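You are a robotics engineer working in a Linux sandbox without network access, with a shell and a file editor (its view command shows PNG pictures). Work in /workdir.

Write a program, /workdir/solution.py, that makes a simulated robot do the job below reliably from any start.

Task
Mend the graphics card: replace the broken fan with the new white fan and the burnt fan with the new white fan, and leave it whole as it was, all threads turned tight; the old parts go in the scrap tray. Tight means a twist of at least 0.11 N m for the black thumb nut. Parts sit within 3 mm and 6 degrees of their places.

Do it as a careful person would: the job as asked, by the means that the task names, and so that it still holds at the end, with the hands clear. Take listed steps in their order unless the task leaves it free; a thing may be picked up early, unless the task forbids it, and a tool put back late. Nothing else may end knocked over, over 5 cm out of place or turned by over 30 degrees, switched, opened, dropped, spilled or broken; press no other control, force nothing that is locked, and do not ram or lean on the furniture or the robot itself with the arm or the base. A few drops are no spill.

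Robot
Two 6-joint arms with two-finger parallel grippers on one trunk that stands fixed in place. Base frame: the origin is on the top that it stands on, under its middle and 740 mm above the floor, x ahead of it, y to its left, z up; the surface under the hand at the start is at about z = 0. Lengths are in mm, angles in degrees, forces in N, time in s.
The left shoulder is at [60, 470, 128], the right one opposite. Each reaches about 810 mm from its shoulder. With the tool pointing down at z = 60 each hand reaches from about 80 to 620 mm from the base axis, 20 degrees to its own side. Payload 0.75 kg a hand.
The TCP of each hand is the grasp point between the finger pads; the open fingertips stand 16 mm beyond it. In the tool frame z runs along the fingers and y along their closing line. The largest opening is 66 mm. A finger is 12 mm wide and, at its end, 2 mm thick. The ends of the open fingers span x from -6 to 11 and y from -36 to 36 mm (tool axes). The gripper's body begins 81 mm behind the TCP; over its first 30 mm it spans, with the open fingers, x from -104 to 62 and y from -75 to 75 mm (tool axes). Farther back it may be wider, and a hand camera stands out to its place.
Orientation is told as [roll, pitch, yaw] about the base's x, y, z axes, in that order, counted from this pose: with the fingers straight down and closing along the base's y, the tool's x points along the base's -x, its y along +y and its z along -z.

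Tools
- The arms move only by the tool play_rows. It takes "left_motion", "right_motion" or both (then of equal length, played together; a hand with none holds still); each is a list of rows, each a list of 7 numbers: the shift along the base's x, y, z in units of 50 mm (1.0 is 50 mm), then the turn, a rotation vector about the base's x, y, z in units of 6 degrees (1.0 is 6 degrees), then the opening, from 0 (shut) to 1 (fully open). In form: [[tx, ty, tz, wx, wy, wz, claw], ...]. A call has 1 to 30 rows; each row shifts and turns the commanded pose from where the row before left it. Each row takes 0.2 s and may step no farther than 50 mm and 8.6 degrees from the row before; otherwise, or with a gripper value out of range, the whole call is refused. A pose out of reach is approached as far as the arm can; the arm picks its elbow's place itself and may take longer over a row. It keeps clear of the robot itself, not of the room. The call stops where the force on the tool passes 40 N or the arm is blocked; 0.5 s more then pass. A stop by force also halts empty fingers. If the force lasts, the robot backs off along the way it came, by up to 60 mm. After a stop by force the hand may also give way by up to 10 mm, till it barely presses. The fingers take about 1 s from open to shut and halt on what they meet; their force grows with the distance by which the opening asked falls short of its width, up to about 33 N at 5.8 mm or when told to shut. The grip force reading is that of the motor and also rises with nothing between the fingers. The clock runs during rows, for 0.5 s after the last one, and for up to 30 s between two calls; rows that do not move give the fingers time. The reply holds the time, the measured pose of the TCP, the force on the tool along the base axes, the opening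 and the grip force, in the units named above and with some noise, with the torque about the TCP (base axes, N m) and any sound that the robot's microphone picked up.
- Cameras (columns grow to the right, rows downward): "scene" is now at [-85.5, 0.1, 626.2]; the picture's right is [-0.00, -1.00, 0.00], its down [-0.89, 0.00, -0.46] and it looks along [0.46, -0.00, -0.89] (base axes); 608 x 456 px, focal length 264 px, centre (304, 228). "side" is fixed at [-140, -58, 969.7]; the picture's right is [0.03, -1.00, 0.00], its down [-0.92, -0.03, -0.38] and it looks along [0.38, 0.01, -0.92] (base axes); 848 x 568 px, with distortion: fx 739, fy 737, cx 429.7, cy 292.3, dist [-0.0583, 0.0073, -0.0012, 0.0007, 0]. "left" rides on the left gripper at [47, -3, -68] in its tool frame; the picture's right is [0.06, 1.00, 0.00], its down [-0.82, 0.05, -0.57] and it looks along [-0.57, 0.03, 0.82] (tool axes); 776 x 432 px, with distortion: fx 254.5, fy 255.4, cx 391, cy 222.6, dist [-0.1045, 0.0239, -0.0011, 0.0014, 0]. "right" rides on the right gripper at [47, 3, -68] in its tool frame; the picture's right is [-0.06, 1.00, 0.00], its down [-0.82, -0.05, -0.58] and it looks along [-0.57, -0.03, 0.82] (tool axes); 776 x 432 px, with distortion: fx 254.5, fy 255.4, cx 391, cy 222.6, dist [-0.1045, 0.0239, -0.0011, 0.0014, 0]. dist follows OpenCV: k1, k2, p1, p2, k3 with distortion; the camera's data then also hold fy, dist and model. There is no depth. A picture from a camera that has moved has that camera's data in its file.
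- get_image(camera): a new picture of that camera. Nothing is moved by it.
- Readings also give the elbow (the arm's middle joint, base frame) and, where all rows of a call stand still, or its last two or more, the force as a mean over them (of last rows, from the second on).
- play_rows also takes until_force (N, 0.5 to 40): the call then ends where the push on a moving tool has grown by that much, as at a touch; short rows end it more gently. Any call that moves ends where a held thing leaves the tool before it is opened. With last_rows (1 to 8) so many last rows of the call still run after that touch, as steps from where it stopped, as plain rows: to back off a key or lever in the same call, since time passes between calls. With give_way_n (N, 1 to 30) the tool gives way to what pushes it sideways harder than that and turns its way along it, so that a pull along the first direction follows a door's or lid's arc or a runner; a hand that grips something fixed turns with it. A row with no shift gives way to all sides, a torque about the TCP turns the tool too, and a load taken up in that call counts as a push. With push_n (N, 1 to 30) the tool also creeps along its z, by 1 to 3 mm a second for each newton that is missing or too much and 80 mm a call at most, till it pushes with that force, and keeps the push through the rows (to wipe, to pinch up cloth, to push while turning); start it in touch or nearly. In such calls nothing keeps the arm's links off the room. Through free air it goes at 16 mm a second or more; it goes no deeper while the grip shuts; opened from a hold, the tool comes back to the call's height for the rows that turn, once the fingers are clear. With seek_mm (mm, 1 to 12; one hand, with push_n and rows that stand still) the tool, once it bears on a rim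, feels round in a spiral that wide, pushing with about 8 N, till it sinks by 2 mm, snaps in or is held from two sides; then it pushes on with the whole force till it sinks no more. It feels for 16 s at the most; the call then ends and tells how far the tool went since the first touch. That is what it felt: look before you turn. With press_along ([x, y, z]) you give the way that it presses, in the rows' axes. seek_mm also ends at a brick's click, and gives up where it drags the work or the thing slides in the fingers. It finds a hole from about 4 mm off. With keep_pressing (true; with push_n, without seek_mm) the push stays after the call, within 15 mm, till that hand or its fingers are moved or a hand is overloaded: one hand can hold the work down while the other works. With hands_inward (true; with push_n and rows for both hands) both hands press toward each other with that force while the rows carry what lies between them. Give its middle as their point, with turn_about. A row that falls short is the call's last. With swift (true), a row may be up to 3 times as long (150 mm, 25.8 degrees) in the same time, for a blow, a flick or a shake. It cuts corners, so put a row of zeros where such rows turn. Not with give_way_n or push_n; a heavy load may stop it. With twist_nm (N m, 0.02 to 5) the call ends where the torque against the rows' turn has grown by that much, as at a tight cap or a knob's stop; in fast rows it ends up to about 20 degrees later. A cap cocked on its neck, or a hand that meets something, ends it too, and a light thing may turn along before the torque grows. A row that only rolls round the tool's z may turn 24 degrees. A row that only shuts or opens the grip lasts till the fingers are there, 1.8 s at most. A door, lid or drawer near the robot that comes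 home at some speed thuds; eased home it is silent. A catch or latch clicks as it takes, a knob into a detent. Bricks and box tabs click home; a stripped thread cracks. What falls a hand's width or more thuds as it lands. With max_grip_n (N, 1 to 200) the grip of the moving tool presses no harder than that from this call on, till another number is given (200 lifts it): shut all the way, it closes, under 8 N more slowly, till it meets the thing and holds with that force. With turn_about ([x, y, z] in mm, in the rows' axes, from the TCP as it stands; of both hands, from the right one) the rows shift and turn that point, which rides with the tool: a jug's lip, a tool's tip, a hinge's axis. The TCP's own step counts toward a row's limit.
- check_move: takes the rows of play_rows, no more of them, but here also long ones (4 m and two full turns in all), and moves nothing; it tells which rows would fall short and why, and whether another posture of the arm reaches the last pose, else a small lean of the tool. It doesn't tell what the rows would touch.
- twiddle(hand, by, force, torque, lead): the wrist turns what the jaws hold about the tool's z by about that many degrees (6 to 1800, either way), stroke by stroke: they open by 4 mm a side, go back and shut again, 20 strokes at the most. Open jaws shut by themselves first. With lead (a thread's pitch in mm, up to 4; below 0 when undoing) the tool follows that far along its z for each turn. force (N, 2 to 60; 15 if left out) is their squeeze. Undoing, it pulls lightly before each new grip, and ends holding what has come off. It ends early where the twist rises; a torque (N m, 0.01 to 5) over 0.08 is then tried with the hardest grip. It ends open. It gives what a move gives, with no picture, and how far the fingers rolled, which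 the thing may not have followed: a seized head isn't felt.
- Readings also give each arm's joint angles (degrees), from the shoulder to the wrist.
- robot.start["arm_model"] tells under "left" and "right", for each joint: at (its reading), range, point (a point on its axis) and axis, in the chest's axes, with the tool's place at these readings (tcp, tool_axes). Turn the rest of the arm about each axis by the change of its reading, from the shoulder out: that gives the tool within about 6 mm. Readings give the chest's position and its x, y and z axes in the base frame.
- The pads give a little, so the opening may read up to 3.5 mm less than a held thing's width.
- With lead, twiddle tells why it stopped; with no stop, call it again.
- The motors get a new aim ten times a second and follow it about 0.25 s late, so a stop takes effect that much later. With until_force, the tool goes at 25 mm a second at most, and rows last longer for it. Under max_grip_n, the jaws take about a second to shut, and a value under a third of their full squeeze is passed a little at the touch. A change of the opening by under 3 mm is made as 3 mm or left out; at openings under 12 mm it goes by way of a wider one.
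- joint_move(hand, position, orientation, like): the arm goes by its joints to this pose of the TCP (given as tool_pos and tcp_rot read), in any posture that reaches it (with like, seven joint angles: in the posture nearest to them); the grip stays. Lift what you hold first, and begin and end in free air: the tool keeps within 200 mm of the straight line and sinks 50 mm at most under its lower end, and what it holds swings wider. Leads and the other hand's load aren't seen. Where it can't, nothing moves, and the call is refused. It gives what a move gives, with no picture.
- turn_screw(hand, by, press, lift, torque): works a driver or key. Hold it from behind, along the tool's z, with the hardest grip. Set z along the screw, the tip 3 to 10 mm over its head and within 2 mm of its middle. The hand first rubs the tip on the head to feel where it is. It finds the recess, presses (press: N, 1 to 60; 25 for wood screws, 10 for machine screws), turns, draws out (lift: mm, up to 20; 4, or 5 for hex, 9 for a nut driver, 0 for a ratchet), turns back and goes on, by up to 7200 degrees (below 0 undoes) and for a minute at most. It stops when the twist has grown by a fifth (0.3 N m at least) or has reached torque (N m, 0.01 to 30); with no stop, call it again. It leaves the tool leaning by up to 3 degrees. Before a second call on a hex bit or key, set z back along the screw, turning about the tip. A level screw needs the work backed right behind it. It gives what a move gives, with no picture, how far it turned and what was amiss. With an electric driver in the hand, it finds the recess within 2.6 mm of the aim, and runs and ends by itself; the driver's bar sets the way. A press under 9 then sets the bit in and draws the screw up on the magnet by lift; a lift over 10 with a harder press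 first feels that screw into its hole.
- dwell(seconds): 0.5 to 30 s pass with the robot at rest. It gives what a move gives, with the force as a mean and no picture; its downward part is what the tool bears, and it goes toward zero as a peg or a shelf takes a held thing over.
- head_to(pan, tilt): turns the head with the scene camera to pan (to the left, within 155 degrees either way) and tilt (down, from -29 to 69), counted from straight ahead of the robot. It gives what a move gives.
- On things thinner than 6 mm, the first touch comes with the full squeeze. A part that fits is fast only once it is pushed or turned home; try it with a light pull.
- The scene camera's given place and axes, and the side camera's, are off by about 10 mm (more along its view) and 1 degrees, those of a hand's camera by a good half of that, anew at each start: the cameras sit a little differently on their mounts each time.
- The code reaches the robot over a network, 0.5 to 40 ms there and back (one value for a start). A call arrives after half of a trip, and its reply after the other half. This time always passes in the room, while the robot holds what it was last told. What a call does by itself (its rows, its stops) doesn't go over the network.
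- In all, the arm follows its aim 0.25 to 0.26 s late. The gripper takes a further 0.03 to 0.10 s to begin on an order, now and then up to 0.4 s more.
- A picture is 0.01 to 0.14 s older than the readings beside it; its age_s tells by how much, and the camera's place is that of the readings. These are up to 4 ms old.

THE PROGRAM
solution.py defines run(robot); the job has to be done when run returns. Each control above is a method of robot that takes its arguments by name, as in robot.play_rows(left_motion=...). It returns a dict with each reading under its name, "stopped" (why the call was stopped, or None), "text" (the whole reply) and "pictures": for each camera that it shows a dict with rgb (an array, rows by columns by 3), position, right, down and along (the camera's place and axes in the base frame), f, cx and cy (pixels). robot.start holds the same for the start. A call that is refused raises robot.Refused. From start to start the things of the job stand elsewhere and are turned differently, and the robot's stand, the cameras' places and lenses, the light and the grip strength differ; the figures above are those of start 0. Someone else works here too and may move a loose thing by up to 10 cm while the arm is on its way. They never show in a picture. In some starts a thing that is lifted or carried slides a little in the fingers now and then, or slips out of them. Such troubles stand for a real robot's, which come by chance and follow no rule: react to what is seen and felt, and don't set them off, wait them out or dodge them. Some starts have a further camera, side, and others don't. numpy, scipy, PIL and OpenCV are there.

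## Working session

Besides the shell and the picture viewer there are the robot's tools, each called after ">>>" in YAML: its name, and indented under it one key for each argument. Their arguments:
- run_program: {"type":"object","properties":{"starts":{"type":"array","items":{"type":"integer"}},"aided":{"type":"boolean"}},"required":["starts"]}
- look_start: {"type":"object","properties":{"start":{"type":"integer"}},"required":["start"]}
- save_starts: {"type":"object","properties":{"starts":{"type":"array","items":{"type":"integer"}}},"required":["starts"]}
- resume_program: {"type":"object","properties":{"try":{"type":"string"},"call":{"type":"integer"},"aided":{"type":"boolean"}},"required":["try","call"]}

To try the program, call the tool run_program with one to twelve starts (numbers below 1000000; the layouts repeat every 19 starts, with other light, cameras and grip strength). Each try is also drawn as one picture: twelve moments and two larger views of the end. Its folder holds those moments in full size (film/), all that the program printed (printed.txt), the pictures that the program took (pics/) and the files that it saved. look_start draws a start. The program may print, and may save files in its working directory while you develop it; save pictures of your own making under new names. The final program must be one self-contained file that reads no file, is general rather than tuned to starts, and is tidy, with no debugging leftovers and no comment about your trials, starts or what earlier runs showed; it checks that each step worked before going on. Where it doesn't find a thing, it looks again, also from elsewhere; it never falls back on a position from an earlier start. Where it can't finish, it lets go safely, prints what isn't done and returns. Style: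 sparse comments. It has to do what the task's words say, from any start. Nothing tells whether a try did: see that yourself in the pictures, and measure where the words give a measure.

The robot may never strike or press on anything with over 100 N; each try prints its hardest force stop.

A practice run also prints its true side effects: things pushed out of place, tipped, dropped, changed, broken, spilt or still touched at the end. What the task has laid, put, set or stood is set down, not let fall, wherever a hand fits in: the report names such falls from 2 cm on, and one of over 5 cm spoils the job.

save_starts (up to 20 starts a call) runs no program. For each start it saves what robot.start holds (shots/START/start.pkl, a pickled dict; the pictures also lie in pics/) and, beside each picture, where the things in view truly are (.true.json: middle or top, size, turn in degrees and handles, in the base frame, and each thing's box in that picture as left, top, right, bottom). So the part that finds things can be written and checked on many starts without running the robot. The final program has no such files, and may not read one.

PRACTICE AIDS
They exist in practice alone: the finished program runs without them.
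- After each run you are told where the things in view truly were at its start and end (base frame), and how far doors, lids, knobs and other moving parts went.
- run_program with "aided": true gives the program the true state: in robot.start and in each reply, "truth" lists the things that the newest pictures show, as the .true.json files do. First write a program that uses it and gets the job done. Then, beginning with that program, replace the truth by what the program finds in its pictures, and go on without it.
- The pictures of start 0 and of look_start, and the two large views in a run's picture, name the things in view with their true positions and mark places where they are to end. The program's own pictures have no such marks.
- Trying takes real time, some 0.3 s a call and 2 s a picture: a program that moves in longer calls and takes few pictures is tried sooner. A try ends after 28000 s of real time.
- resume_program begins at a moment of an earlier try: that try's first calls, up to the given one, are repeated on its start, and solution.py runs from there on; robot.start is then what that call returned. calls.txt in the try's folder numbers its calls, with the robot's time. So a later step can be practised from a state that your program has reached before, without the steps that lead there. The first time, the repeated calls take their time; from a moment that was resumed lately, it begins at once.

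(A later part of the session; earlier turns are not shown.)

```bash
cd /workdir && cat src/c_things.py
```

```text
# ---------------------------------------------------------------- the things

def band(distance, inner, outer):
    """Template: 1 inside a shape and -1 in a band round it."""
    return 1. * (distance < 0) - ((distance > inner) & (distance < outer))


def screw_edges(view, fans):
    E = np.vstack([ring([x, y, 12], 1.9, 1, 10) for x in (-20.5, 20.5) for y in (-20.5, 20.5)])
    return view.rgb.mean(2), np.vstack([moved(T, E) for T in fans])


def screw_template(x, y):
    return 1. * (np.hypot(abs(x) - 20.5, abs(y) - 20.5) < 1.2)


class Thing:
    """near and far: patterns for a hand's camera and the head's, as (height, radius, evidence, template).

    home is a part's pose in the card's frame, and like_turn the angle between its possible grips.
    """
    period, like_turn, step, turn_step, turn_limit = 180, 180, 2., 2, 25
    spread, fallen_spread = (20, 20, 1.5, .3, .3, 10), (20, 20, 20, 10, 10, 10)
    starts, reaches = [(0, 0)], (12, 8, 5, 3, 2)
    least, least_share, likeness, in_sight = 50, .7, .55, .25
    play, reaches_held, least_held = (3, .5, 3, .7, 5, .7), (10, 6, 3, 2), 40
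    faces, attitudes, heights = (False, True), [np.eye(4)], []
    pad, room, shifts, scrap, fell_from = 3, 14, [0], False, 0

    def __init__(self, name, home=None, seated=True):
        self.name, self.home, self.seated = name, home, seated and home is not None
        self.T, self.fallen, self.overturned, self.handled, self.failed_grips = None, False, False, False, []

    @property
    def far(self):
        return self.near

    def trust(self, view, X):
        return .2 if self.overturned else 1

    def turns(self, limit):
        n = int(min(limit, self.period / 2) / self.turn_step)
        return np.arange(-n, n + 1) * self.turn_step

    def grip(self, yaw, pitch=0, shift=0, rise=0):
        """The tool's pose in the thing's frame when it holds the thing."""
        return flat(0, 0, 0, yaw) @ down([shift, 0, self.grip_z + rise + abs(pitch) / 25], 0, pitch) @ flat(-self.pad, 0, -TIP)

    def lose(self, T):
        self.T, self.seated, self.fallen, self.fell_from = flat(*T[:2, 3], 0, heading(T)), False, True, T[2, 3]

    def landings(self):
        """Rounds of guesses at a fallen thing's height and tilt: flat, then propped up; or aloft in the other hand."""
        if slant(self.T) > 60:
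            return [[self.T @ flat(0, 0, z) for z in (-12, 0, 12)]]
        tilts = [rot(angle * axis) for angle in (14, 28) for axis in ring(0, 1, n=8)[:, :3]]
        return [[pose(R, [*self.T[:2, 3], z]) @ flat(0, 0, 0, heading(self.T)) for R in turns for z in heights]
                for turns, heights in (([np.eye(3)], range(0, 76, 12)), (tilts, (4, 14, 54, 66)))]


class Shroud(Thing):
    size, width, grip_z = (108, 29, 9), 58, 1.8
    shifts, attitudes = [0, -30, 30, -60, 60, -90, 90], [twist([0, 0, 0, lean, 0, 0]) for lean in (0, -20, 20)]
    near = (9, 125, lambda rgb, step: redness(rgb),
            lambda x, y: band(np.maximum(box(x, y, 107, 28), 23 - np.hypot(np.minimum(abs(x), abs(abs(x) - 58)), y)), 3, 12))

    def edges(self, view, X):
        z = 2.5 if self.overturned else 9
        E = np.vstack([line([s * 108, a, z], [s * 108, a + 13, z], [s, 0, 0]) for s in (-1, 1) for a in (-25, 12)]
                      + [ring([x, 0, z], 22, -1) for x in SEATS])
        sides = silhouette(X, 108, 29, 9, 4)
        return [(view.rgb @ RED, np.vstack([sides[sides[:, 7] != 0], E[facing(X, E) < 3]]))]

    def trust(self, view, X):
        """Overturned, it shows the shaded insides of its walls as grooves."""
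        grooved = False
        for side in (-1, 1):
            rgb, seen = view.read(X, np.array([[-90, -85, -32, -26, 26, 32, 85, 90]]).T, side * np.arange(17, 31), 9)
            red = (rgb @ RED)[seen.all(1)].sum(0)
            banks = np.minimum(np.maximum.accumulate(red), np.maximum.accumulate(red[::-1])[::-1])
            grooved |= (banks - red).max() > .06 * red.max()
        return 1 if grooved == self.overturned else .2


class Fan(Thing):
    """Seen by the four screws in its top or, when overturned, by its outline and struts."""
    size, width, grip_z, shifts = (25, 25, 12), 50, 3.5, [0, -14, 14]
    period, like_turn, turn_limit, in_sight = 90, 90, 45, .6
    spread = (20, 20, 4, 1.5, 1.5, 10)
    reaches_held, least_held = (8, 5, 3, 2), 18
    least = property(lambda self: 40 if self.overturned else 24)
    least_share = property(lambda self: .8 if self.overturned else .7)
    likeness = property(lambda self: .4 if self.scrap else .6)
    step = property(lambda self: 1.5 if self.overturned else .7)
    turn_step = property(lambda self: 6 if self.overturned else 3)
    reaches = property(lambda self: (8, 6, 4, 3, 2, 2) if self.overturned else (4, 3, 2, 2))

    @property
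    def near(self):
        if not self.overturned:
            return 12, 32, dotness, screw_template
        return (12, 46, lambda rgb, step: -brightness(rgb),
                lambda x, y: band(box(x, y, 24, 24), 4, 9) * (np.hypot(x, y) > 22) - (not self.scrap) * (np.hypot(x, y) < 19))

    @property
    def far(self):
        if not self.scrap:
            return 12, 30, lambda rgb, step: np.log(rgb.min(-1) + 15) / 1.5, lambda x, y: band(np.hypot(x, y) - 13, 9, 14)
        return 8, 46, lambda rgb, step: -brightness(rgb), lambda x, y: band(np.hypot(x, y) - 27, 10, 18) * (np.hypot(x, y) > 12)

    def edges(self, view, X):
        if not self.overturned:
            return [screw_edges(view, [np.eye(4)])]
        strut = np.vstack([line([2.5, s * 1.5, 12], [17.5, s * 1.5, 12], [0, s, 0], 2.5) for s in (-1, 1)])
        struts = [moved(flat(0, 0, 0, angle), strut) for angle in range(0, 360, 90) if not self.scrap]
        return [(-40 * brightness(view.rgb), np.vstack([silhouette(X, *self.size, 2), *struts]))]


def around(view, X, radii, z):
    a = np.radians(np.arange(0, 360, 5.))
    r = np.array(radii, float)[:, None]
    return (a,) + view.read(X, r * np.cos(a), r * np.sin(a), z)


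def printed(view, X):
    """Whether the place lies on white paper, such as the leaflet with its pictures of parts."""
    blue = blueness(view.rgb)
    bench = np.median(view.rgb[blue > np.median(blue)].min(-1))
    return (around(view, X, [50, 70, 90], 0)[1].min(-1) > 2 * bench).mean() > .35


def hub_colour(view, X):
    return np.median(around(view, X, [7.5], 11.5)[1][0], 0)


def blade_phase(view, X):
    """Direction of one of the seven blades, in the fan's frame."""
    a, rgb, _ = around(view, X, [13, 15, 17, 19], 7)
    light = np.clip(rgb.mean(-1) / np.percentile(rgb.mean(-1), 50), 0, 1).mean(0)
    return np.degrees(np.angle((light * np.exp(7j * a)).sum())) / 7


class Nut(Thing):
    """A knurled head on a narrower neck. Half overturned, it lies on its side with the head toward x."""
    size, width, faces, leans = (9, 9, 18), 18, (0, .5, 1), (33, -42)
    period, step, room, turned = 0, 1., 13, 0
    reaches, least, likeness = (5, 3, 2, 2), 18, .85
    play, reaches_held, least_held = (2, .3, 2, .3, .5, .3), (8, 5, 3, 2), 8
    near = (13, 22, lambda rgb, step: -brightness(rgb), lambda x, y: band(np.hypot(x, y) - 8, 6, 12))
    lying = property(lambda self: self.overturned == .5)
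    least_share = property(lambda self: .66 if self.fallen else .6)
    like_turn = property(lambda self: 90 if self.lying else 15)
    pad = property(lambda self: 3 if self.overturned else 0)
    grip_z = property(lambda self: 3.5 if self.overturned else 6.5)
    spread = property(lambda self: (20, 20, 2, .05, .05, 20 if self.lying else .05))
    fallen_spread = property(lambda self: (20, 20, 8, *self.spread[3:]))
    attitudes = property(lambda self: [flat(0, 0, 0, yaw) for yaw in range(0, 360, 30 if self.lying else 360)])

    @property
    def starts(self):
        return [(0, 0), *ring(0, 4.5, n=6)[:, :2], *ring(0, 9, n=12)[:, :2]][:7 if self.lying else None]

    def landings(self):
        return [[flat(*self.T[:2, 3], z) for z in (0, 66)]]

    def edges(self, view, X):
        """Those points of its rims and flanks past which the camera has a free view."""
        body = twist([0, 0, 9, 0, 180 * self.overturned, 0]) @ flat(0, 0, -9)
        eye, E = inv(X @ body)[:3, 3], []
        for radius, low, high in ((7, 0, 6), (8.8, 6, 18)):
            E += [ring([0, 0, z], radius) + np.eye(9)[8] * sign for z, sign in ((low, -1), (high, 1))]
            aside = np.arccos(radius / max(radius, np.hypot(*eye[:2])))
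            E += [moved(flat(0, 0, 0, np.degrees(np.arctan2(eye[1], eye[0]) + angle)),
                        line([radius, 0, low], [radius, 0, high], [1, 0, 0], 1.5)) for angle in (-aside, aside)]
        E = np.vstack(E)
        beside = E[:, :3] + .12 * E[:, 6:]
        rays = (beside - eye) / np.linalg.norm(beside - eye, axis=1)[:, None]
        x, y, z = (beside + np.arange(-20, 20, .4)[:, None, None] * rays).T
        hidden = ((np.hypot(x, y) < np.where(z < 6, 7, 8.8)) & (abs(z - 9) < 9)).any(1)
        return [(view.blackness, moved(body, E[~hidden]))]

    def trust(self, view, X):
        """How black it is just inside its outline, against just outside."""
        uv, across, _ = view.normals(X, self.edges(view, X)[0][1])
        contrast = sample(view.blackness, (uv - 1.2 * across)[None]) - sample(view.blackness, (uv + 1.2 * across)[None])
        return max(.01, np.clip(contrast, -30, 30).mean()) ** 2 / len(uv)


class Tray(Thing):
    size = (85, 55, 28)
    reaches = (24, 12, 8, 5, 3, 2)
    near = (14, 122, lambda rgb, step: redness(rgb), lambda x, y: band(box(x, y, 82, 52), 8, 20))

    def edges(self, view, X):
        return [(100 * redness(view.rgb), silhouette(X, *self.size, 8))]


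class Card(Thing):
    """The card in its clamp, seen by its shroud or, when that is off, by the fans in their seats."""
    size = (145, 60, 81)
    spread, heights = (20, 20, .1, .03, .03, 10), (-9, -6, -3, 3, 6, 9)

    def __init__(self):
        super().__init__('graphics card')
        self.shroud = Shroud('shroud', flat(0, 0, SHROUD_Z))
        self.nuts = [Nut('thumb nut', flat(x, 0, NUT_Z)) for x in STUDS]
        self.fans = [Fan('fan', flat(x, 0, SEAT_Z)) for x in SEATS]

    parts = property(lambda self: [self.shroud, *self.nuts, *self.fans])
    seats = property(lambda self: [fan.home for fan in self.fans if fan.seated])
    covered = property(lambda self: self.shroud.seated)
    step = property(lambda self: 2. if self.covered else .8)
    turn_step = property(lambda self: 2 if self.covered else 1)
    reaches = property(lambda self: (16, 10, 6, 3, 2) if self.covered else (4, 3, 2, 2))
    least = property(lambda self: 40 if self.covered else 30)
    likeness = property(lambda self: .55 if self.covered else .8)

    @property
    def near(self):
        if self.covered:
            return (NUT_Z,) + Shroud.near[1:]
        return SEAT_Z + 12, 86, dotness, lambda x, y: sum(screw_template(x - seat[0, 3], y) for seat in self.seats)

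    @property
    def far(self):
        if self.covered:
            return self.near
        return (SEAT_Z, 140, lambda rgb, step: ramp(-blueness(rgb), -.1, -.02) - redness(rgb),
                lambda x, y: band(box(x, y, 105, 26), 16, 30))

    def edges(self, view, X):
        if self.covered:
            return [(channel, moved(self.shroud.home, E)) for channel, E in self.shroud.edges(view, X @ self.shroud.home)]
        side = line([-2.4, 5, 60], [2.4, 5, 60], [0, 1, 0], 1.2)
        E = np.vstack([moved(flat(x, 0, 0, a), side) for x in STUDS for a in range(0, 360, 60)])
        brass = view.rgb @ np.float32([.5, .5, -1])
        return [screw_edges(view, self.seats), (brass, E[facing(X, E) < 0])]
```

```bash
cd /workdir && cat src/d_arm.py
```

```text
# ---------------------------------------------------------------- the arms

def finger_edges(width):
    E = np.vstack([line([8.54, 2.16, 14], [15.74, 18, -22], [1, 0, .5], 1.6),
                   line([6.5, .04, 15.12], [.5, -.06, 14.9], [0, -.2, 1], .75),
                   line([-2.23, .15, 13], [-23.28, 6.02, -45], [-1, 0, 0], 2)])
    E[:, 1] += width / 2
    return np.vstack([E, E * np.tile([1, -1, 1], 3)])


def camera_mount(view, given, width):
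    """The hand camera's true pose in the tool's frame, from the fingers in its picture."""
    E, light = finger_edges(width), view.rgb.max(2)
    soft = cv2.GaussianBlur(np.clip(light, 40, 100), (0, 0), 2)
    across = view.normals(inv(given), E)[1]
    shifts = np.array(list(itertools.product(range(-12, 13), range(-12, 13), range(-20, 21, 2))))
    uv = view.project(apply(inv(given), E[:, :3]) - shifts[:, None])
    best = shifts[(sample(soft, uv + 3 * across) - sample(soft, uv - 3 * across)).mean(1).argmax()]
    x, _, _, share = fit(view, lambda x: inv(given @ twist(x)), lambda *_: [(-light, E)],
                         np.diag([6, 6, 10, .75, .75, .75]) ** 2, (6, 3, 2, 2), np.r_[best, 0, 0, 0])
    return given @ twist(x), share


def about_pads(x):
    return flat(0, 0, 10) @ twist(x) @ flat(0, 0, -10)


def polyline(points):
    return np.vstack([np.linspace(a, b, 8) for a, b in zip(points, points[1:])])


def round_trunk(A, B):
    """Corners that keep the way between two poses off the trunk."""
    gaps = np.hypot(*np.linspace(A[:2, 3], B[:2, 3]).T)
    if gaps.min() > min(170, gaps[0], gaps[-1]) - 5:
        return []
    x = np.clip(max(A[0, 3], B[0, 3]), 140, 170)
    return [flat(x - P[0, 3], 0) @ P for P in (A, B) if P[0, 3] < x - 10]


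class Chain:
    """An arm's kinematics."""

    def __init__(self, start, hand):
        model, chest = start['arm_model'][hand], np.array(start['chest position'])
        self.zero = np.array(model['at'])[JOINTS]
        self.points = np.array(model['point'])[JOINTS] + chest
        self.axes = np.array(model['axis'])[JOINTS]
        self.axes /= np.linalg.norm(self.axes, axis=1)[:, None]
        self.tool = pose(Rotation.from_matrix(np.array(model['tool_axes']).T).as_matrix(), model['tcp'] + chest)

    def links(self, q):
        turns = [pose(R, p - R @ p) for p, R in zip(self.points, rot(self.axes * (q - self.zero)[:, None]))]
        return np.array(list(itertools.accumulate(turns, np.matmul)))

    def fk(self, q):
        return self.links(q)[-1] @ self.tool

    def jacobian(self, q, ahead=0.):
        links = self.links(q)
        axes = np.einsum('nij,nj->ni', links[:, :3, :3], self.axes)
        points = np.einsum('nij,nj->ni', links[:, :3, :3], self.points) + links[:, :3, 3]
        point = apply(links[-1] @ self.tool, [0, 0, ahead])
        return np.vstack([np.radians(np.cross(axes, point - points)).T, axes.T])

    def ik(self, T, q):
        for _ in range(60):
            step = np.linalg.solve(self.jacobian(q), diff(T, self.fk(q)))
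            q = q + step / max(1, abs(step).max() / 12)
            if abs(step).max() < 1e-3:
                return q
        raise Trouble('a pose is out of reach')


class Arm:
    """Moves one arm in true poses.

    The joints' offsets from their readings are estimated from the pictures, together with the pose of the
    thing looked at. Their sag and friction are learned as the arm moves, and the aim leads them by that much.
    """
    FRICTION = np.array([.36, .68, .35, .06, .06, .4])
    SCATTER = np.array([.1, .12, .18, .08, .08, .15])

    def __init__(self, robot, hand):
        self.robot, self.hand = robot, hand
        self.chain = Chain(robot.start, hand)
        self.shoulder = self.chain.points[1]
        self.rest = down([300, np.sign(self.shoulder[1]) * 440, 240])
        self.read(robot.start)
        self.command, self.aim, self.opening, self.usual = self.reading, self.q, 1., self.joints
        self.drag = np.c_[np.zeros(6), self.FRICTION]
        self.drag_P = np.array([np.diag(s) ** 2 for s in zip([.15, .4, .3, .1, .1, .15], [.1, .2, .1, 0, 0, .12])])
        self.offsets, self.card_offsets, self.q_seen = np.zeros(6), np.zeros(6), self.q
        self.P = np.diag([1, 1.5, 1.5, 2.5, 2.5, 3] + [0] * 6) ** 2
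        self.subject = self.held = self.hold = self.view = None
        self.in_step, self.busy = False, False
        self.given_mount = self.mount = inv(self.reading) @ View(robot.start['pictures'][hand]).T
        self.clockwise = -np.sign(self.chain.jacobian(self.q)[5, 5])

    def read(self, reply):
        self.position, self.angles = reply[self.hand + '_tool_pos'], reply[self.hand + '_tcp_rot']
        self.joints = reply[self.hand + '_joint angles']
        self.reading = pose(Rotation.from_euler('xyz', self.angles, degrees=True).as_matrix() @ DOWN, self.position)
        self.q = self.chain.ik(self.reading, np.array(self.joints)[JOINTS])
        self.width = reply[self.hand + '_grip_width']
        self.torque = -np.dot(reply[self.hand + '_moment'], self.reading[:3, 2])
        self.borne = reply[self.hand + '_ft_force'][2]
        self.r = reply  #dev

    def at(self):
        return self.chain.fk(self.q + self.offsets)

    # Reach

    def stretch(self, T):
        return np.linalg.norm(apply(T, [0, 0, -HAND]) - self.shoulder)

    def outward(self, T):
        way = (T[:3, 3] - self.shoulder) * [1, 1, 0]
        return way / np.linalg.norm(way)

    def bearing(self, T):
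        return np.degrees(np.arctan2(*self.outward(T)[1::-1]))

    def handy_yaw(self, T, period):
        """Of the frame's like turns, the one that twists the wrist least."""
        twisted = heading(T) - self.bearing(T)
        return wrap(twisted, period) - twisted

    def cramp(self, T):
        """How much too near the gripper's body comes to the arm's own foot or to the trunk, or the forearm to the trunk."""
        x, y, _ = apply(inv(T), [[*self.shoulder[:2], T[2, 3] + 95], [0, 0, T[2, 3] + 95]]).T
        forearm = np.hypot(*np.linspace(self.shoulder, apply(T, [0, 0, -HAND]))[:, :2].T).min()
        return max(0, 95 - forearm, *[100, 40] - np.hypot(np.maximum(abs(x + 21) - 83, 0), np.maximum(abs(y) - 75, 0)))

    def strain(self, T):
        """The cramp, and how much too far the elbow is folded or the wrist straightened or twisted."""
        if self.stretch(T) > REACH:
            return 3 * self.cramp(T)
        q = self.chain.ik(T, np.array(self.usual)[JOINTS])
        return 3 * self.cramp(T) + 8 * max(0, q[2] - 150, 30 - q[4], abs(wrap(q[5])) + abs(self.offsets[5]) - 167)

    def within_reach(self, T):
        axis = np.cross(self.outward(T), [0, 0, 1])
        leaned = (pose(rot(axis * angle) @ T[:3, :3], T[:3, 3]) for angle in range(60))
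        return next((L for L in leaned if self.stretch(L) <= REACH + 4), T)

    # Commands

    def sync(self):
        """Makes the commanded pose known again, as it is not at first, after a stop or after falling short."""
        self.command, self.aim, self.in_step = self.reading, self.q, False
        with contextlib.suppress(self.robot.Refused):
            self.read(self.robot.joint_move(hand=self.hand, position=self.position, orientation=self.angles, like=self.joints))
            self.in_step = True
        self.drag_P[:, 0, 0] += .15 ** 2

    def unwind(self):
        """Goes back to the usual posture from one with the wrist flipped over."""
        self.move(self.within_reach(up(self.at(), 220 - self.at()[2, 3])))
        rest = self.rest[:3, 3].tolist()
        self.read(self.robot.joint_move(hand=self.hand, position=rest, orientation=[0, 0, 0], like=self.usual))
        self.sync()

    def play(self, aims, opening=None):
        self.opening = self.opening if opening is None else opening
        rows, start, here = [], self.q, self.at()
        for aim in aims:
            step = diff(self.chain.fk(aim), self.command)
            most = 8.2 if (aim - self.aim)[:5].any() else 23.6
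            n = int(max(np.linalg.norm(step[:3]) / 48, np.linalg.norm(step[3:]) / most)) + 1
            rows += [(step / n / [50, 50, 50, 6, 6, 6]).tolist() + [float(self.opening)]] * n
            self.command, self.aim = self.chain.fk(aim), aim
        stopped = None
        while rows and not stopped:
            reply = self.robot.play_rows(**{self.hand + '_motion': rows[:30]})
            self.read(reply)
            rows, stopped = rows[30:], reply['stopped']
            dev_reply(self, reply)  #dev
        self.drag_P[:, 0, 0] += (.006 * abs(self.q - start)[:5].max()) ** 2
        if stopped:
            self.command, self.aim, self.in_step = self.reading, self.q, False
        if self.held and self.width < self.held.width - 5:
            lost, self.held = self.held, None
            lost.lose((self.at() if stopped else here) @ self.hold)
            self.subject = None
            raise Trouble(f'the {lost.name} slipped out of the fingers')
        if stopped:
            raise Trouble(stopped)

    def lead(self, q, way=0):
        lever = self.chain.jacobian(q)[2]
        sag, loaded = lever * [0, .11, .14, 0, 0, 0], (lever + 7.8) * [0, -.068, 0, 0, 0, 0]
        return sag + self.drag[:, 0] + way * (self.drag[:, 1] + loaded)

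    def learn(self, way, freed=False):
        miss = self.aim - self.q - self.lead(self.q, way)
        if not self.in_step or abs(miss).max() > 2:
            return
        for j in np.flatnonzero((abs(way) > .99) | WRIST & freed):
            h, P = np.array([1, way[j]]), self.drag_P[j]
            P[0, 0] += (.3 * self.SCATTER[j]) ** 2
            gain = P @ h / (h @ P @ h + self.SCATTER[j] ** 2)
            self.drag[j] += gain * miss[j]
            P -= np.outer(gain, h @ P)

    def grip(self, opening):
        self.play([self.aim], opening)

    def relax(self):
        self.play([self.q + self.lead(self.q)])

    def roll(self, by):
        self.play(np.linspace(self.aim, self.aim + [0, 0, 0, 0, 0, by * self.clockwise], int(abs(by) / 23.5) + 2)[1:])

    def roll_to(self, angle):
        self.roll(angle - self.aim[5] * self.clockwise)

    def move(self, *goals, step=35., opening=None):
        """Straight lines through free air; the last joint takes its own way so that it stays in range."""
        q, aims, arm = self.q + self.offsets, [], np.array([1, 1, 1, 1, 1, 0])
        for goal in goals:
            end = self.chain.ik(goal, q)
            end[5] = np.clip(wrap(end[5]), -172, 172)
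            start, spin = self.chain.fk(q * arm), np.array([q[5], end[5]])
            d = diff(self.chain.fk(end * arm), start)
            turn = d[3:] + [0, 0, self.clockwise * (spin[0] - spin[1])]
            n = int(max(np.linalg.norm(d[:3]) / step, np.linalg.norm(turn) / 7.5)) + 1
            for s in np.arange(1, n + 1) / n:
                p = self.chain.ik(pose(rot(d[3:] * s) @ start[:3, :3], start[:3, 3] + d[:3] * s), q * arm)
                p[5] += spin @ [1 - s, s]
                way, q = np.clip((p - q) / .05, -1, 1), p
                aims.append(q - self.offsets + self.lead(q - self.offsets, way))
        self.play(aims + aims[-1:], opening)
        if (abs(self.aim - self.q)[:5] > [2, 3, 3, 1, 1]).any():
            dev('   FELL SHORT', self.aim - self.q)  #dev
            self.sync()
        else:
            self.learn(way)

    def swing(self, T, opening=None):
        """For turning the hand from down to level and back, where the forearm rolls a long way."""
        here = self.at()
        d = diff(T, here)
        self.move(*[pose(rot(d[3:] * s) @ here[:3, :3], here[:3, 3] + d[:3] * s) for s in np.arange(1, 15) / 14], opening=opening)

    def beside_middle(self):
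        side = np.sign(self.shoulder[1])
        return down([MEETING[0], side * 200, MEETING[2]], -90 * side)

    def travel(self, T, opening=None):
        if slant(self.at()) > 55:
            self.move(self.at() @ flat(0, 0, -35), step=12)
            self.swing(self.beside_middle())
        here, goals = self.at(), [T]
        if apart(here, T) > 25 or np.linalg.norm(diff(here, T)[3:]) > 20:
            start, end = (up(P, max(0, TRAVEL_Z - P[2, 3])) for P in (here, T))
            corners = start, *round_trunk(start, end), end
            goals = [P for P in corners if not np.allclose(P, here) and not np.allclose(P, T)] + goals
        self.move(*map(self.within_reach, goals), opening=opening)

    # Fine moves

    def nudge(self, dq, rows=2, shake=False):
        """A small step of the joints; a shake of the last one frees the wrist, which then needs no lead."""
        sticky = ~(WRIST & shake)
        way = np.sign(dq) * (abs(dq) > [.01, .01, .01, .02, .02, .15]) * sticky
        half = self.drag[:, 1] / 2
        resting = np.clip(self.aim - self.q - self.lead(self.q), -half, half) * (way == 0) * sticky
        aims = self.q + self.lead(self.q + dq, way) + resting + np.outer(np.linspace(0, 1, rows) if rows > 2 else (1, 1), dq)
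        aims[0, 5] += 1.5 * shake
        self.play(aims)
        return way

    def settle(self, T, side=.6, height=1., tilt=1., yaw=.5):
        """Brings the fingertips to the pose, leaving as many of the sticky joints alone as it can."""
        weights, tips, drag = np.array([20, 20, 1 / height, 1 / tilt, 1 / tilt, 10]), flat(0, 0, TIP), self.drag.copy()
        for attempt in range(12):
            miss, J = diff(T @ tips, self.at() @ tips), self.chain.jacobian(self.q + self.offsets, TIP)
            if attempt and miss[2] < -1.5 and self.borne > 20:
                self.drag = drag
                raise Trouble('something is in the way of the hand')
            for large in ([], [1], [0], [2], [0, 1], [1, 2], [0, 2], [0, 1, 2]):
                used, dq = large + [3, 4, 5], np.zeros(6)
                dq[used] = np.linalg.lstsq(weights[:, None] * J[:, used], weights * miss, rcond=None)[0]
                left = miss - J @ dq
                if max(abs(left[2]) / height, np.hypot(*left[3:5]) / tilt) < 1 + (attempt / 7) ** 2 and np.hypot(*left[:2]) < .1:
                    break
            if not large and np.hypot(*miss[:2]) < side and abs(miss[5]) < yaw:
                break
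            if abs(dq).max() > 4:
                self.move(T, step=15)
            else:
                q0 = self.q  #dev
                self.learn(self.nudge(dq, shake=True), freed=True)
                if VERBOSE: dev('      nudge', miss, dq, self.q - q0 - dq)  #dev
        dev('   settle', attempt, -diff(T @ tips, self.at() @ tips))  #dev
        miss = diff(T @ tips, self.at() @ tips)
        if np.linalg.norm(miss[:3]) > 4 or abs(miss[5]) > yaw + 3:
            raise Trouble('the hand does not get to its place')

    def plumb(self, q):
        """Joint step that lowers the fingertips straight by 1 mm, with the shoulder and the wrist alone."""
        dq, used = np.zeros(6), [1, 3, 4, 5]
        dq[used] = np.linalg.solve(self.chain.jacobian(q, TIP)[np.ix_([0, 1, 2, 5], used)], [0, 0, -1, 0])
        return dq

    def above(self, T, by):
        """The pose from which sinking by that much leads to T."""
        q = self.chain.ik(T, self.q)
        return self.chain.fk(q - by * self.plumb(q - by / 2 * self.plumb(q)))

    def sink(self, by):
        """Returns the share of the way that the hand went."""
        q, before = self.q + self.offsets, apply(self.at(), [0, 0, TIP])[2]
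        self.nudge(by * self.plumb(q + by / 2 * self.plumb(q)), 2 + int(abs(by) / 3))
        return (before - apply(self.at(), [0, 0, TIP])[2]) / by

    def give(self):
        """The way down that one degree of the shoulder makes: a measure for light pushes."""
        return 1 / abs(self.plumb(self.q)[1])

    def touch_down(self, limit, share=.65):
        floor = self.at()[2, 3] - limit
        while self.sink(self.give()) > share:
            if self.at()[2, 3] < floor:
                raise Trouble('nothing bears the part')

    def steer(self, T, shake=0.):
        """The shoulder's aim creeps down, to a light push at most, while the wrist keeps the fingertips over T.

        Returns whether something bears the hand.
        """
        J, tips = self.chain.jacobian(self.q + self.offsets, TIP), flat(0, 0, TIP)
        miss, way = diff(T @ tips, self.at() @ tips)[[0, 1, 5]], np.zeros(6)
        way[1] = -np.sign(J[2, 1])

        def push():
            return (self.aim - self.q - self.lead(self.q, way))[1] * way[1]

        aim = self.aim + way * (np.clip(push() + .25, 0, .9) - push())
        dq = np.r_[0, 0, 0, .7 * np.linalg.solve(J[[0, 1, 5], 3:], miss)]
        sticky = np.sign(dq) * (abs(dq) > [0, 0, 0, .04, .04, .2]) * (not shake)
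        aim = np.where(WRIST & ((sticky != 0) | bool(shake)), self.q + dq + self.lead(self.q, sticky), aim)
        self.play(aim + np.outer([shake, -shake, 0] if shake else [0, 0], np.arange(6) == 5))
        if VERBOSE: dev('      steer', miss, round(push(), 2), self.r[self.hand + '_ft_force'])  #dev
        return push() > .65

    def lift(self, by):
        goal = self.at()[2, 3] + by
        for _ in range(5):
            if self.at()[2, 3] < goal - 3:
                self.sink(self.at()[2, 3] - goal)
        return self.at()[2, 3] > goal - by / 2

    # Holding

    def grasp(self, thing, grip):
        """Shuts the fingers on a thing; grip is the pose meant for the tool in the thing's frame."""
        self.grip(0)
        self.subject = None
        if abs(self.width + 1.5 - thing.width) > 2.5:
            raise Trouble(f'the fingers did not close on the {thing.name}')
        self.held, self.hold = thing, twist(diff(inv(self.at()) @ thing.T @ grip) * [1, 0, 1, 0, 1, 0]) @ inv(grip)
        thing.seated, thing.handled, thing.failed_grips = False, True, []

    def release(self, room):
        self.relax()
        thing, self.held, self.subject = self.held, None, None
        thing.T = self.at() @ self.hold
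        self.grip(min(1, (thing.width + room) / 66))

    def carried(self):
        return self.at() @ self.hold

    # Seeing

    def snap(self):
        picture = self.robot.get_image(camera=self.hand)['pictures'][self.hand]
        dev_picture(self, picture)  #dev
        return View(picture)

    def picture(self, with_load=False):
        view, to_camera = self.snap(), inv(self.mount)
        rim = polyline(np.array([[-30, 8, -62], [-1.5, 0, 15], [8.4, 0, 15.2], [8.4, 1.8, 15.2], [18.5, 24, -36],
                                 [22, 45, -45], [20, 70, -60]]) + [0, self.width / 2, 0])
        for side in (1, -1):
            uv = view.project(apply(to_camera, rim * [1, side, 1]))
            far = uv[-1, 0] + side * 600
            view.hide(np.vstack([uv, [far, uv[-1, 1]], [far, 900], [uv[0, 0], 900]]))
        if self.held and not with_load:
            loop = polyline(np.array([[1, 1, 0], [1, -1, 0], [-1, -1, 0], [-1, 1, 0], [1, 1, 0]]))
            for z in (0, .5, 1):
                view.hide(view.project(apply(to_camera @ self.hold, (loop + [0, 0, z]) * self.held.size)))
        return view

    def calibrate(self):
        self.mount, share = camera_mount(self.snap(), self.given_mount, self.width)
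        dev('   mount', self.hand, diff(inv(self.given_mount) @ self.mount), share)  #dev
        return share > .6

    def seen(self, T):
        return inv(self.at() @ self.mount) @ T

    def refine(self, thing, T, start):
        """Fits the thing and the joints' offsets to the picture; returns merit, pose, offsets and covariance."""
        way = abs(self.q - self.q_seen)[:5].max()
        drift = np.r_[np.array([.06, .06, .06, .15, .15]) + .01 * way, .05 + .001 * way, .1, .1, 0, 0, 0, .02]
        x, P = np.r_[np.zeros(6), diff(inv(thing.T) @ T)], self.P + np.diag(drift ** 2)
        propped = thing.fallen and (slant(T) > 1 or T[2, 3] > 1)
        tracked = thing is self.subject and np.hypot(*x[6:8]) < 8 and abs(x[11]) < 5
        if tracked:
            T = thing.T
        else:
            T, spread = (T, thing.fallen_spread) if propped else (level(T), thing.spread)
            x, P = np.zeros(12), linalg.block_diag(P[:6, :6], np.diag(spread) ** 2)
            if not thing.fallen:
                x[8] = (T - thing.T)[2, 3]
                T = up(T, -x[8])
        x[6:8] += start

        def place(x):
            return inv(self.chain.fk(self.q + self.offsets + x[:6]) @ self.mount) @ T @ twist(x[6:])

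        x, P, count, share = fit(self.view, place, thing.edges, P, thing.reaches, x)
        doubt = np.trace(np.linalg.inv(np.linalg.inv(P)[6:, 6:])[:2, :2]) ** .5
        FITS.append((count, round(float(share), 2), round(float(doubt), 1)))  #dev
        lenient = .15 * (tracked or thing.fallen and thing is self.subject)
        sound = count >= thing.least * (1 - .3 * tracked) and share > thing.least_share - lenient and doubt < 2.5
        merit = count * share ** 3 * sound * thing.trust(self.view, place(x)) * (1 - .1 * propped)
        return merit, T @ twist(x[6:]), self.offsets + x[:6], P

    def locate(self, thing, places, span, limit, allowed):
        attitudes, least = (thing.attitudes, .65) if len(places) > 1 else ([np.eye(4)], .45)
        found = [(score, T @ D) for T in places for score, D in
                 match(self.view, self.seen(T), thing.near, span, thing.turns(limit), thing.step, thing.in_sight)]
        found = sorted((item for item in found if item[0] > least and allowed(item[1])), key=lambda item: -item[0])
        if not found and thing is self.subject and not thing.fallen:
            found = [(0, places[0])]
        fits = [self.refine(thing, T @ attitude, start)
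                for _, T in found[:2 + min(len(places), 12)] for start in thing.starts for attitude in attitudes]
        fits = [result for result in fits if result[0] and allowed(result[1])]
        dev_look(self, thing, found, fits)  #dev
        return [(*result, thing.overturned) for result in fits]

    def look(self, thing, span=40, allowed=lambda T: True, may_lie=None):
        """Finds a thing near its last known place, lying anyhow if it fell; corrects its pose and the joints' offsets."""
        self.view, faces, limit = self.picture(), [thing.overturned], thing.turn_limit
        rounds = [[thing.T], [up(thing.T, z) for z in thing.heights]]
        if thing.fallen and thing is not self.subject:
            rounds, span, limit = thing.landings(), span + 30, 90
            faces = sorted(may_lie or thing.faces, key=lambda face: face == thing.overturned)
        for places in filter(None, rounds):
            fits = []
            for thing.overturned in faces:
                fits += self.locate(thing, places, span, limit, allowed)
            if fits:
                _, thing.T, self.offsets, self.P, thing.overturned = max(fits, key=lambda result: result[0])
                self.subject, self.q_seen = thing, self.q
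                return True
        return False

    def height_above(self, thing):
        """The tool's height in a thing's frame, by the camera alone."""
        X, P = self.seen(thing.T), np.diag([3, 3, 6, 1, 1, 1]) ** 2
        x = fit(self.picture(), lambda x: X @ twist(x), thing.edges, P, thing.reaches, np.zeros(6))[0]
        return inv(self.mount @ X @ twist(x))[2, 3]

    def inspect(self):
        """Measures how the held thing sits in the fingers, where it may have slid or swung."""
        thing, view = self.held, self.picture(with_load=True)

        def fit_from(hold, start):
            x, _, count, share = fit(view, lambda x: inv(self.mount) @ about_pads(x) @ hold, thing.edges,
                                     np.diag(thing.play) ** 2, thing.reaches_held, np.array(start, float))
            FITS.append((count * share - np.linalg.norm(x), count, round(share, 2), x))  #dev
            return (count * share - np.linalg.norm(x)) * (count >= thing.least_held and share > .6), about_pads(x) @ hold

        for swings in ([0], [-12, 12, -24, 24, -36, 36]):
            fits = [fit_from(about_pads([0, 0, 0, 0, swing, 0]) @ self.hold, [dx, 0, dz, 0, 0, 0])
                    for swing in swings for dx in (0, -3, 3) for dz in (0, 4)]
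            merit, hold = max(fits, key=lambda result: result[0])
            dev('   inspect', thing.name, swings, *max(FITS, key=lambda f: f[0])[1:]); FITS.clear()  #dev
            if merit > 0:
                self.hold = hold
                return
```

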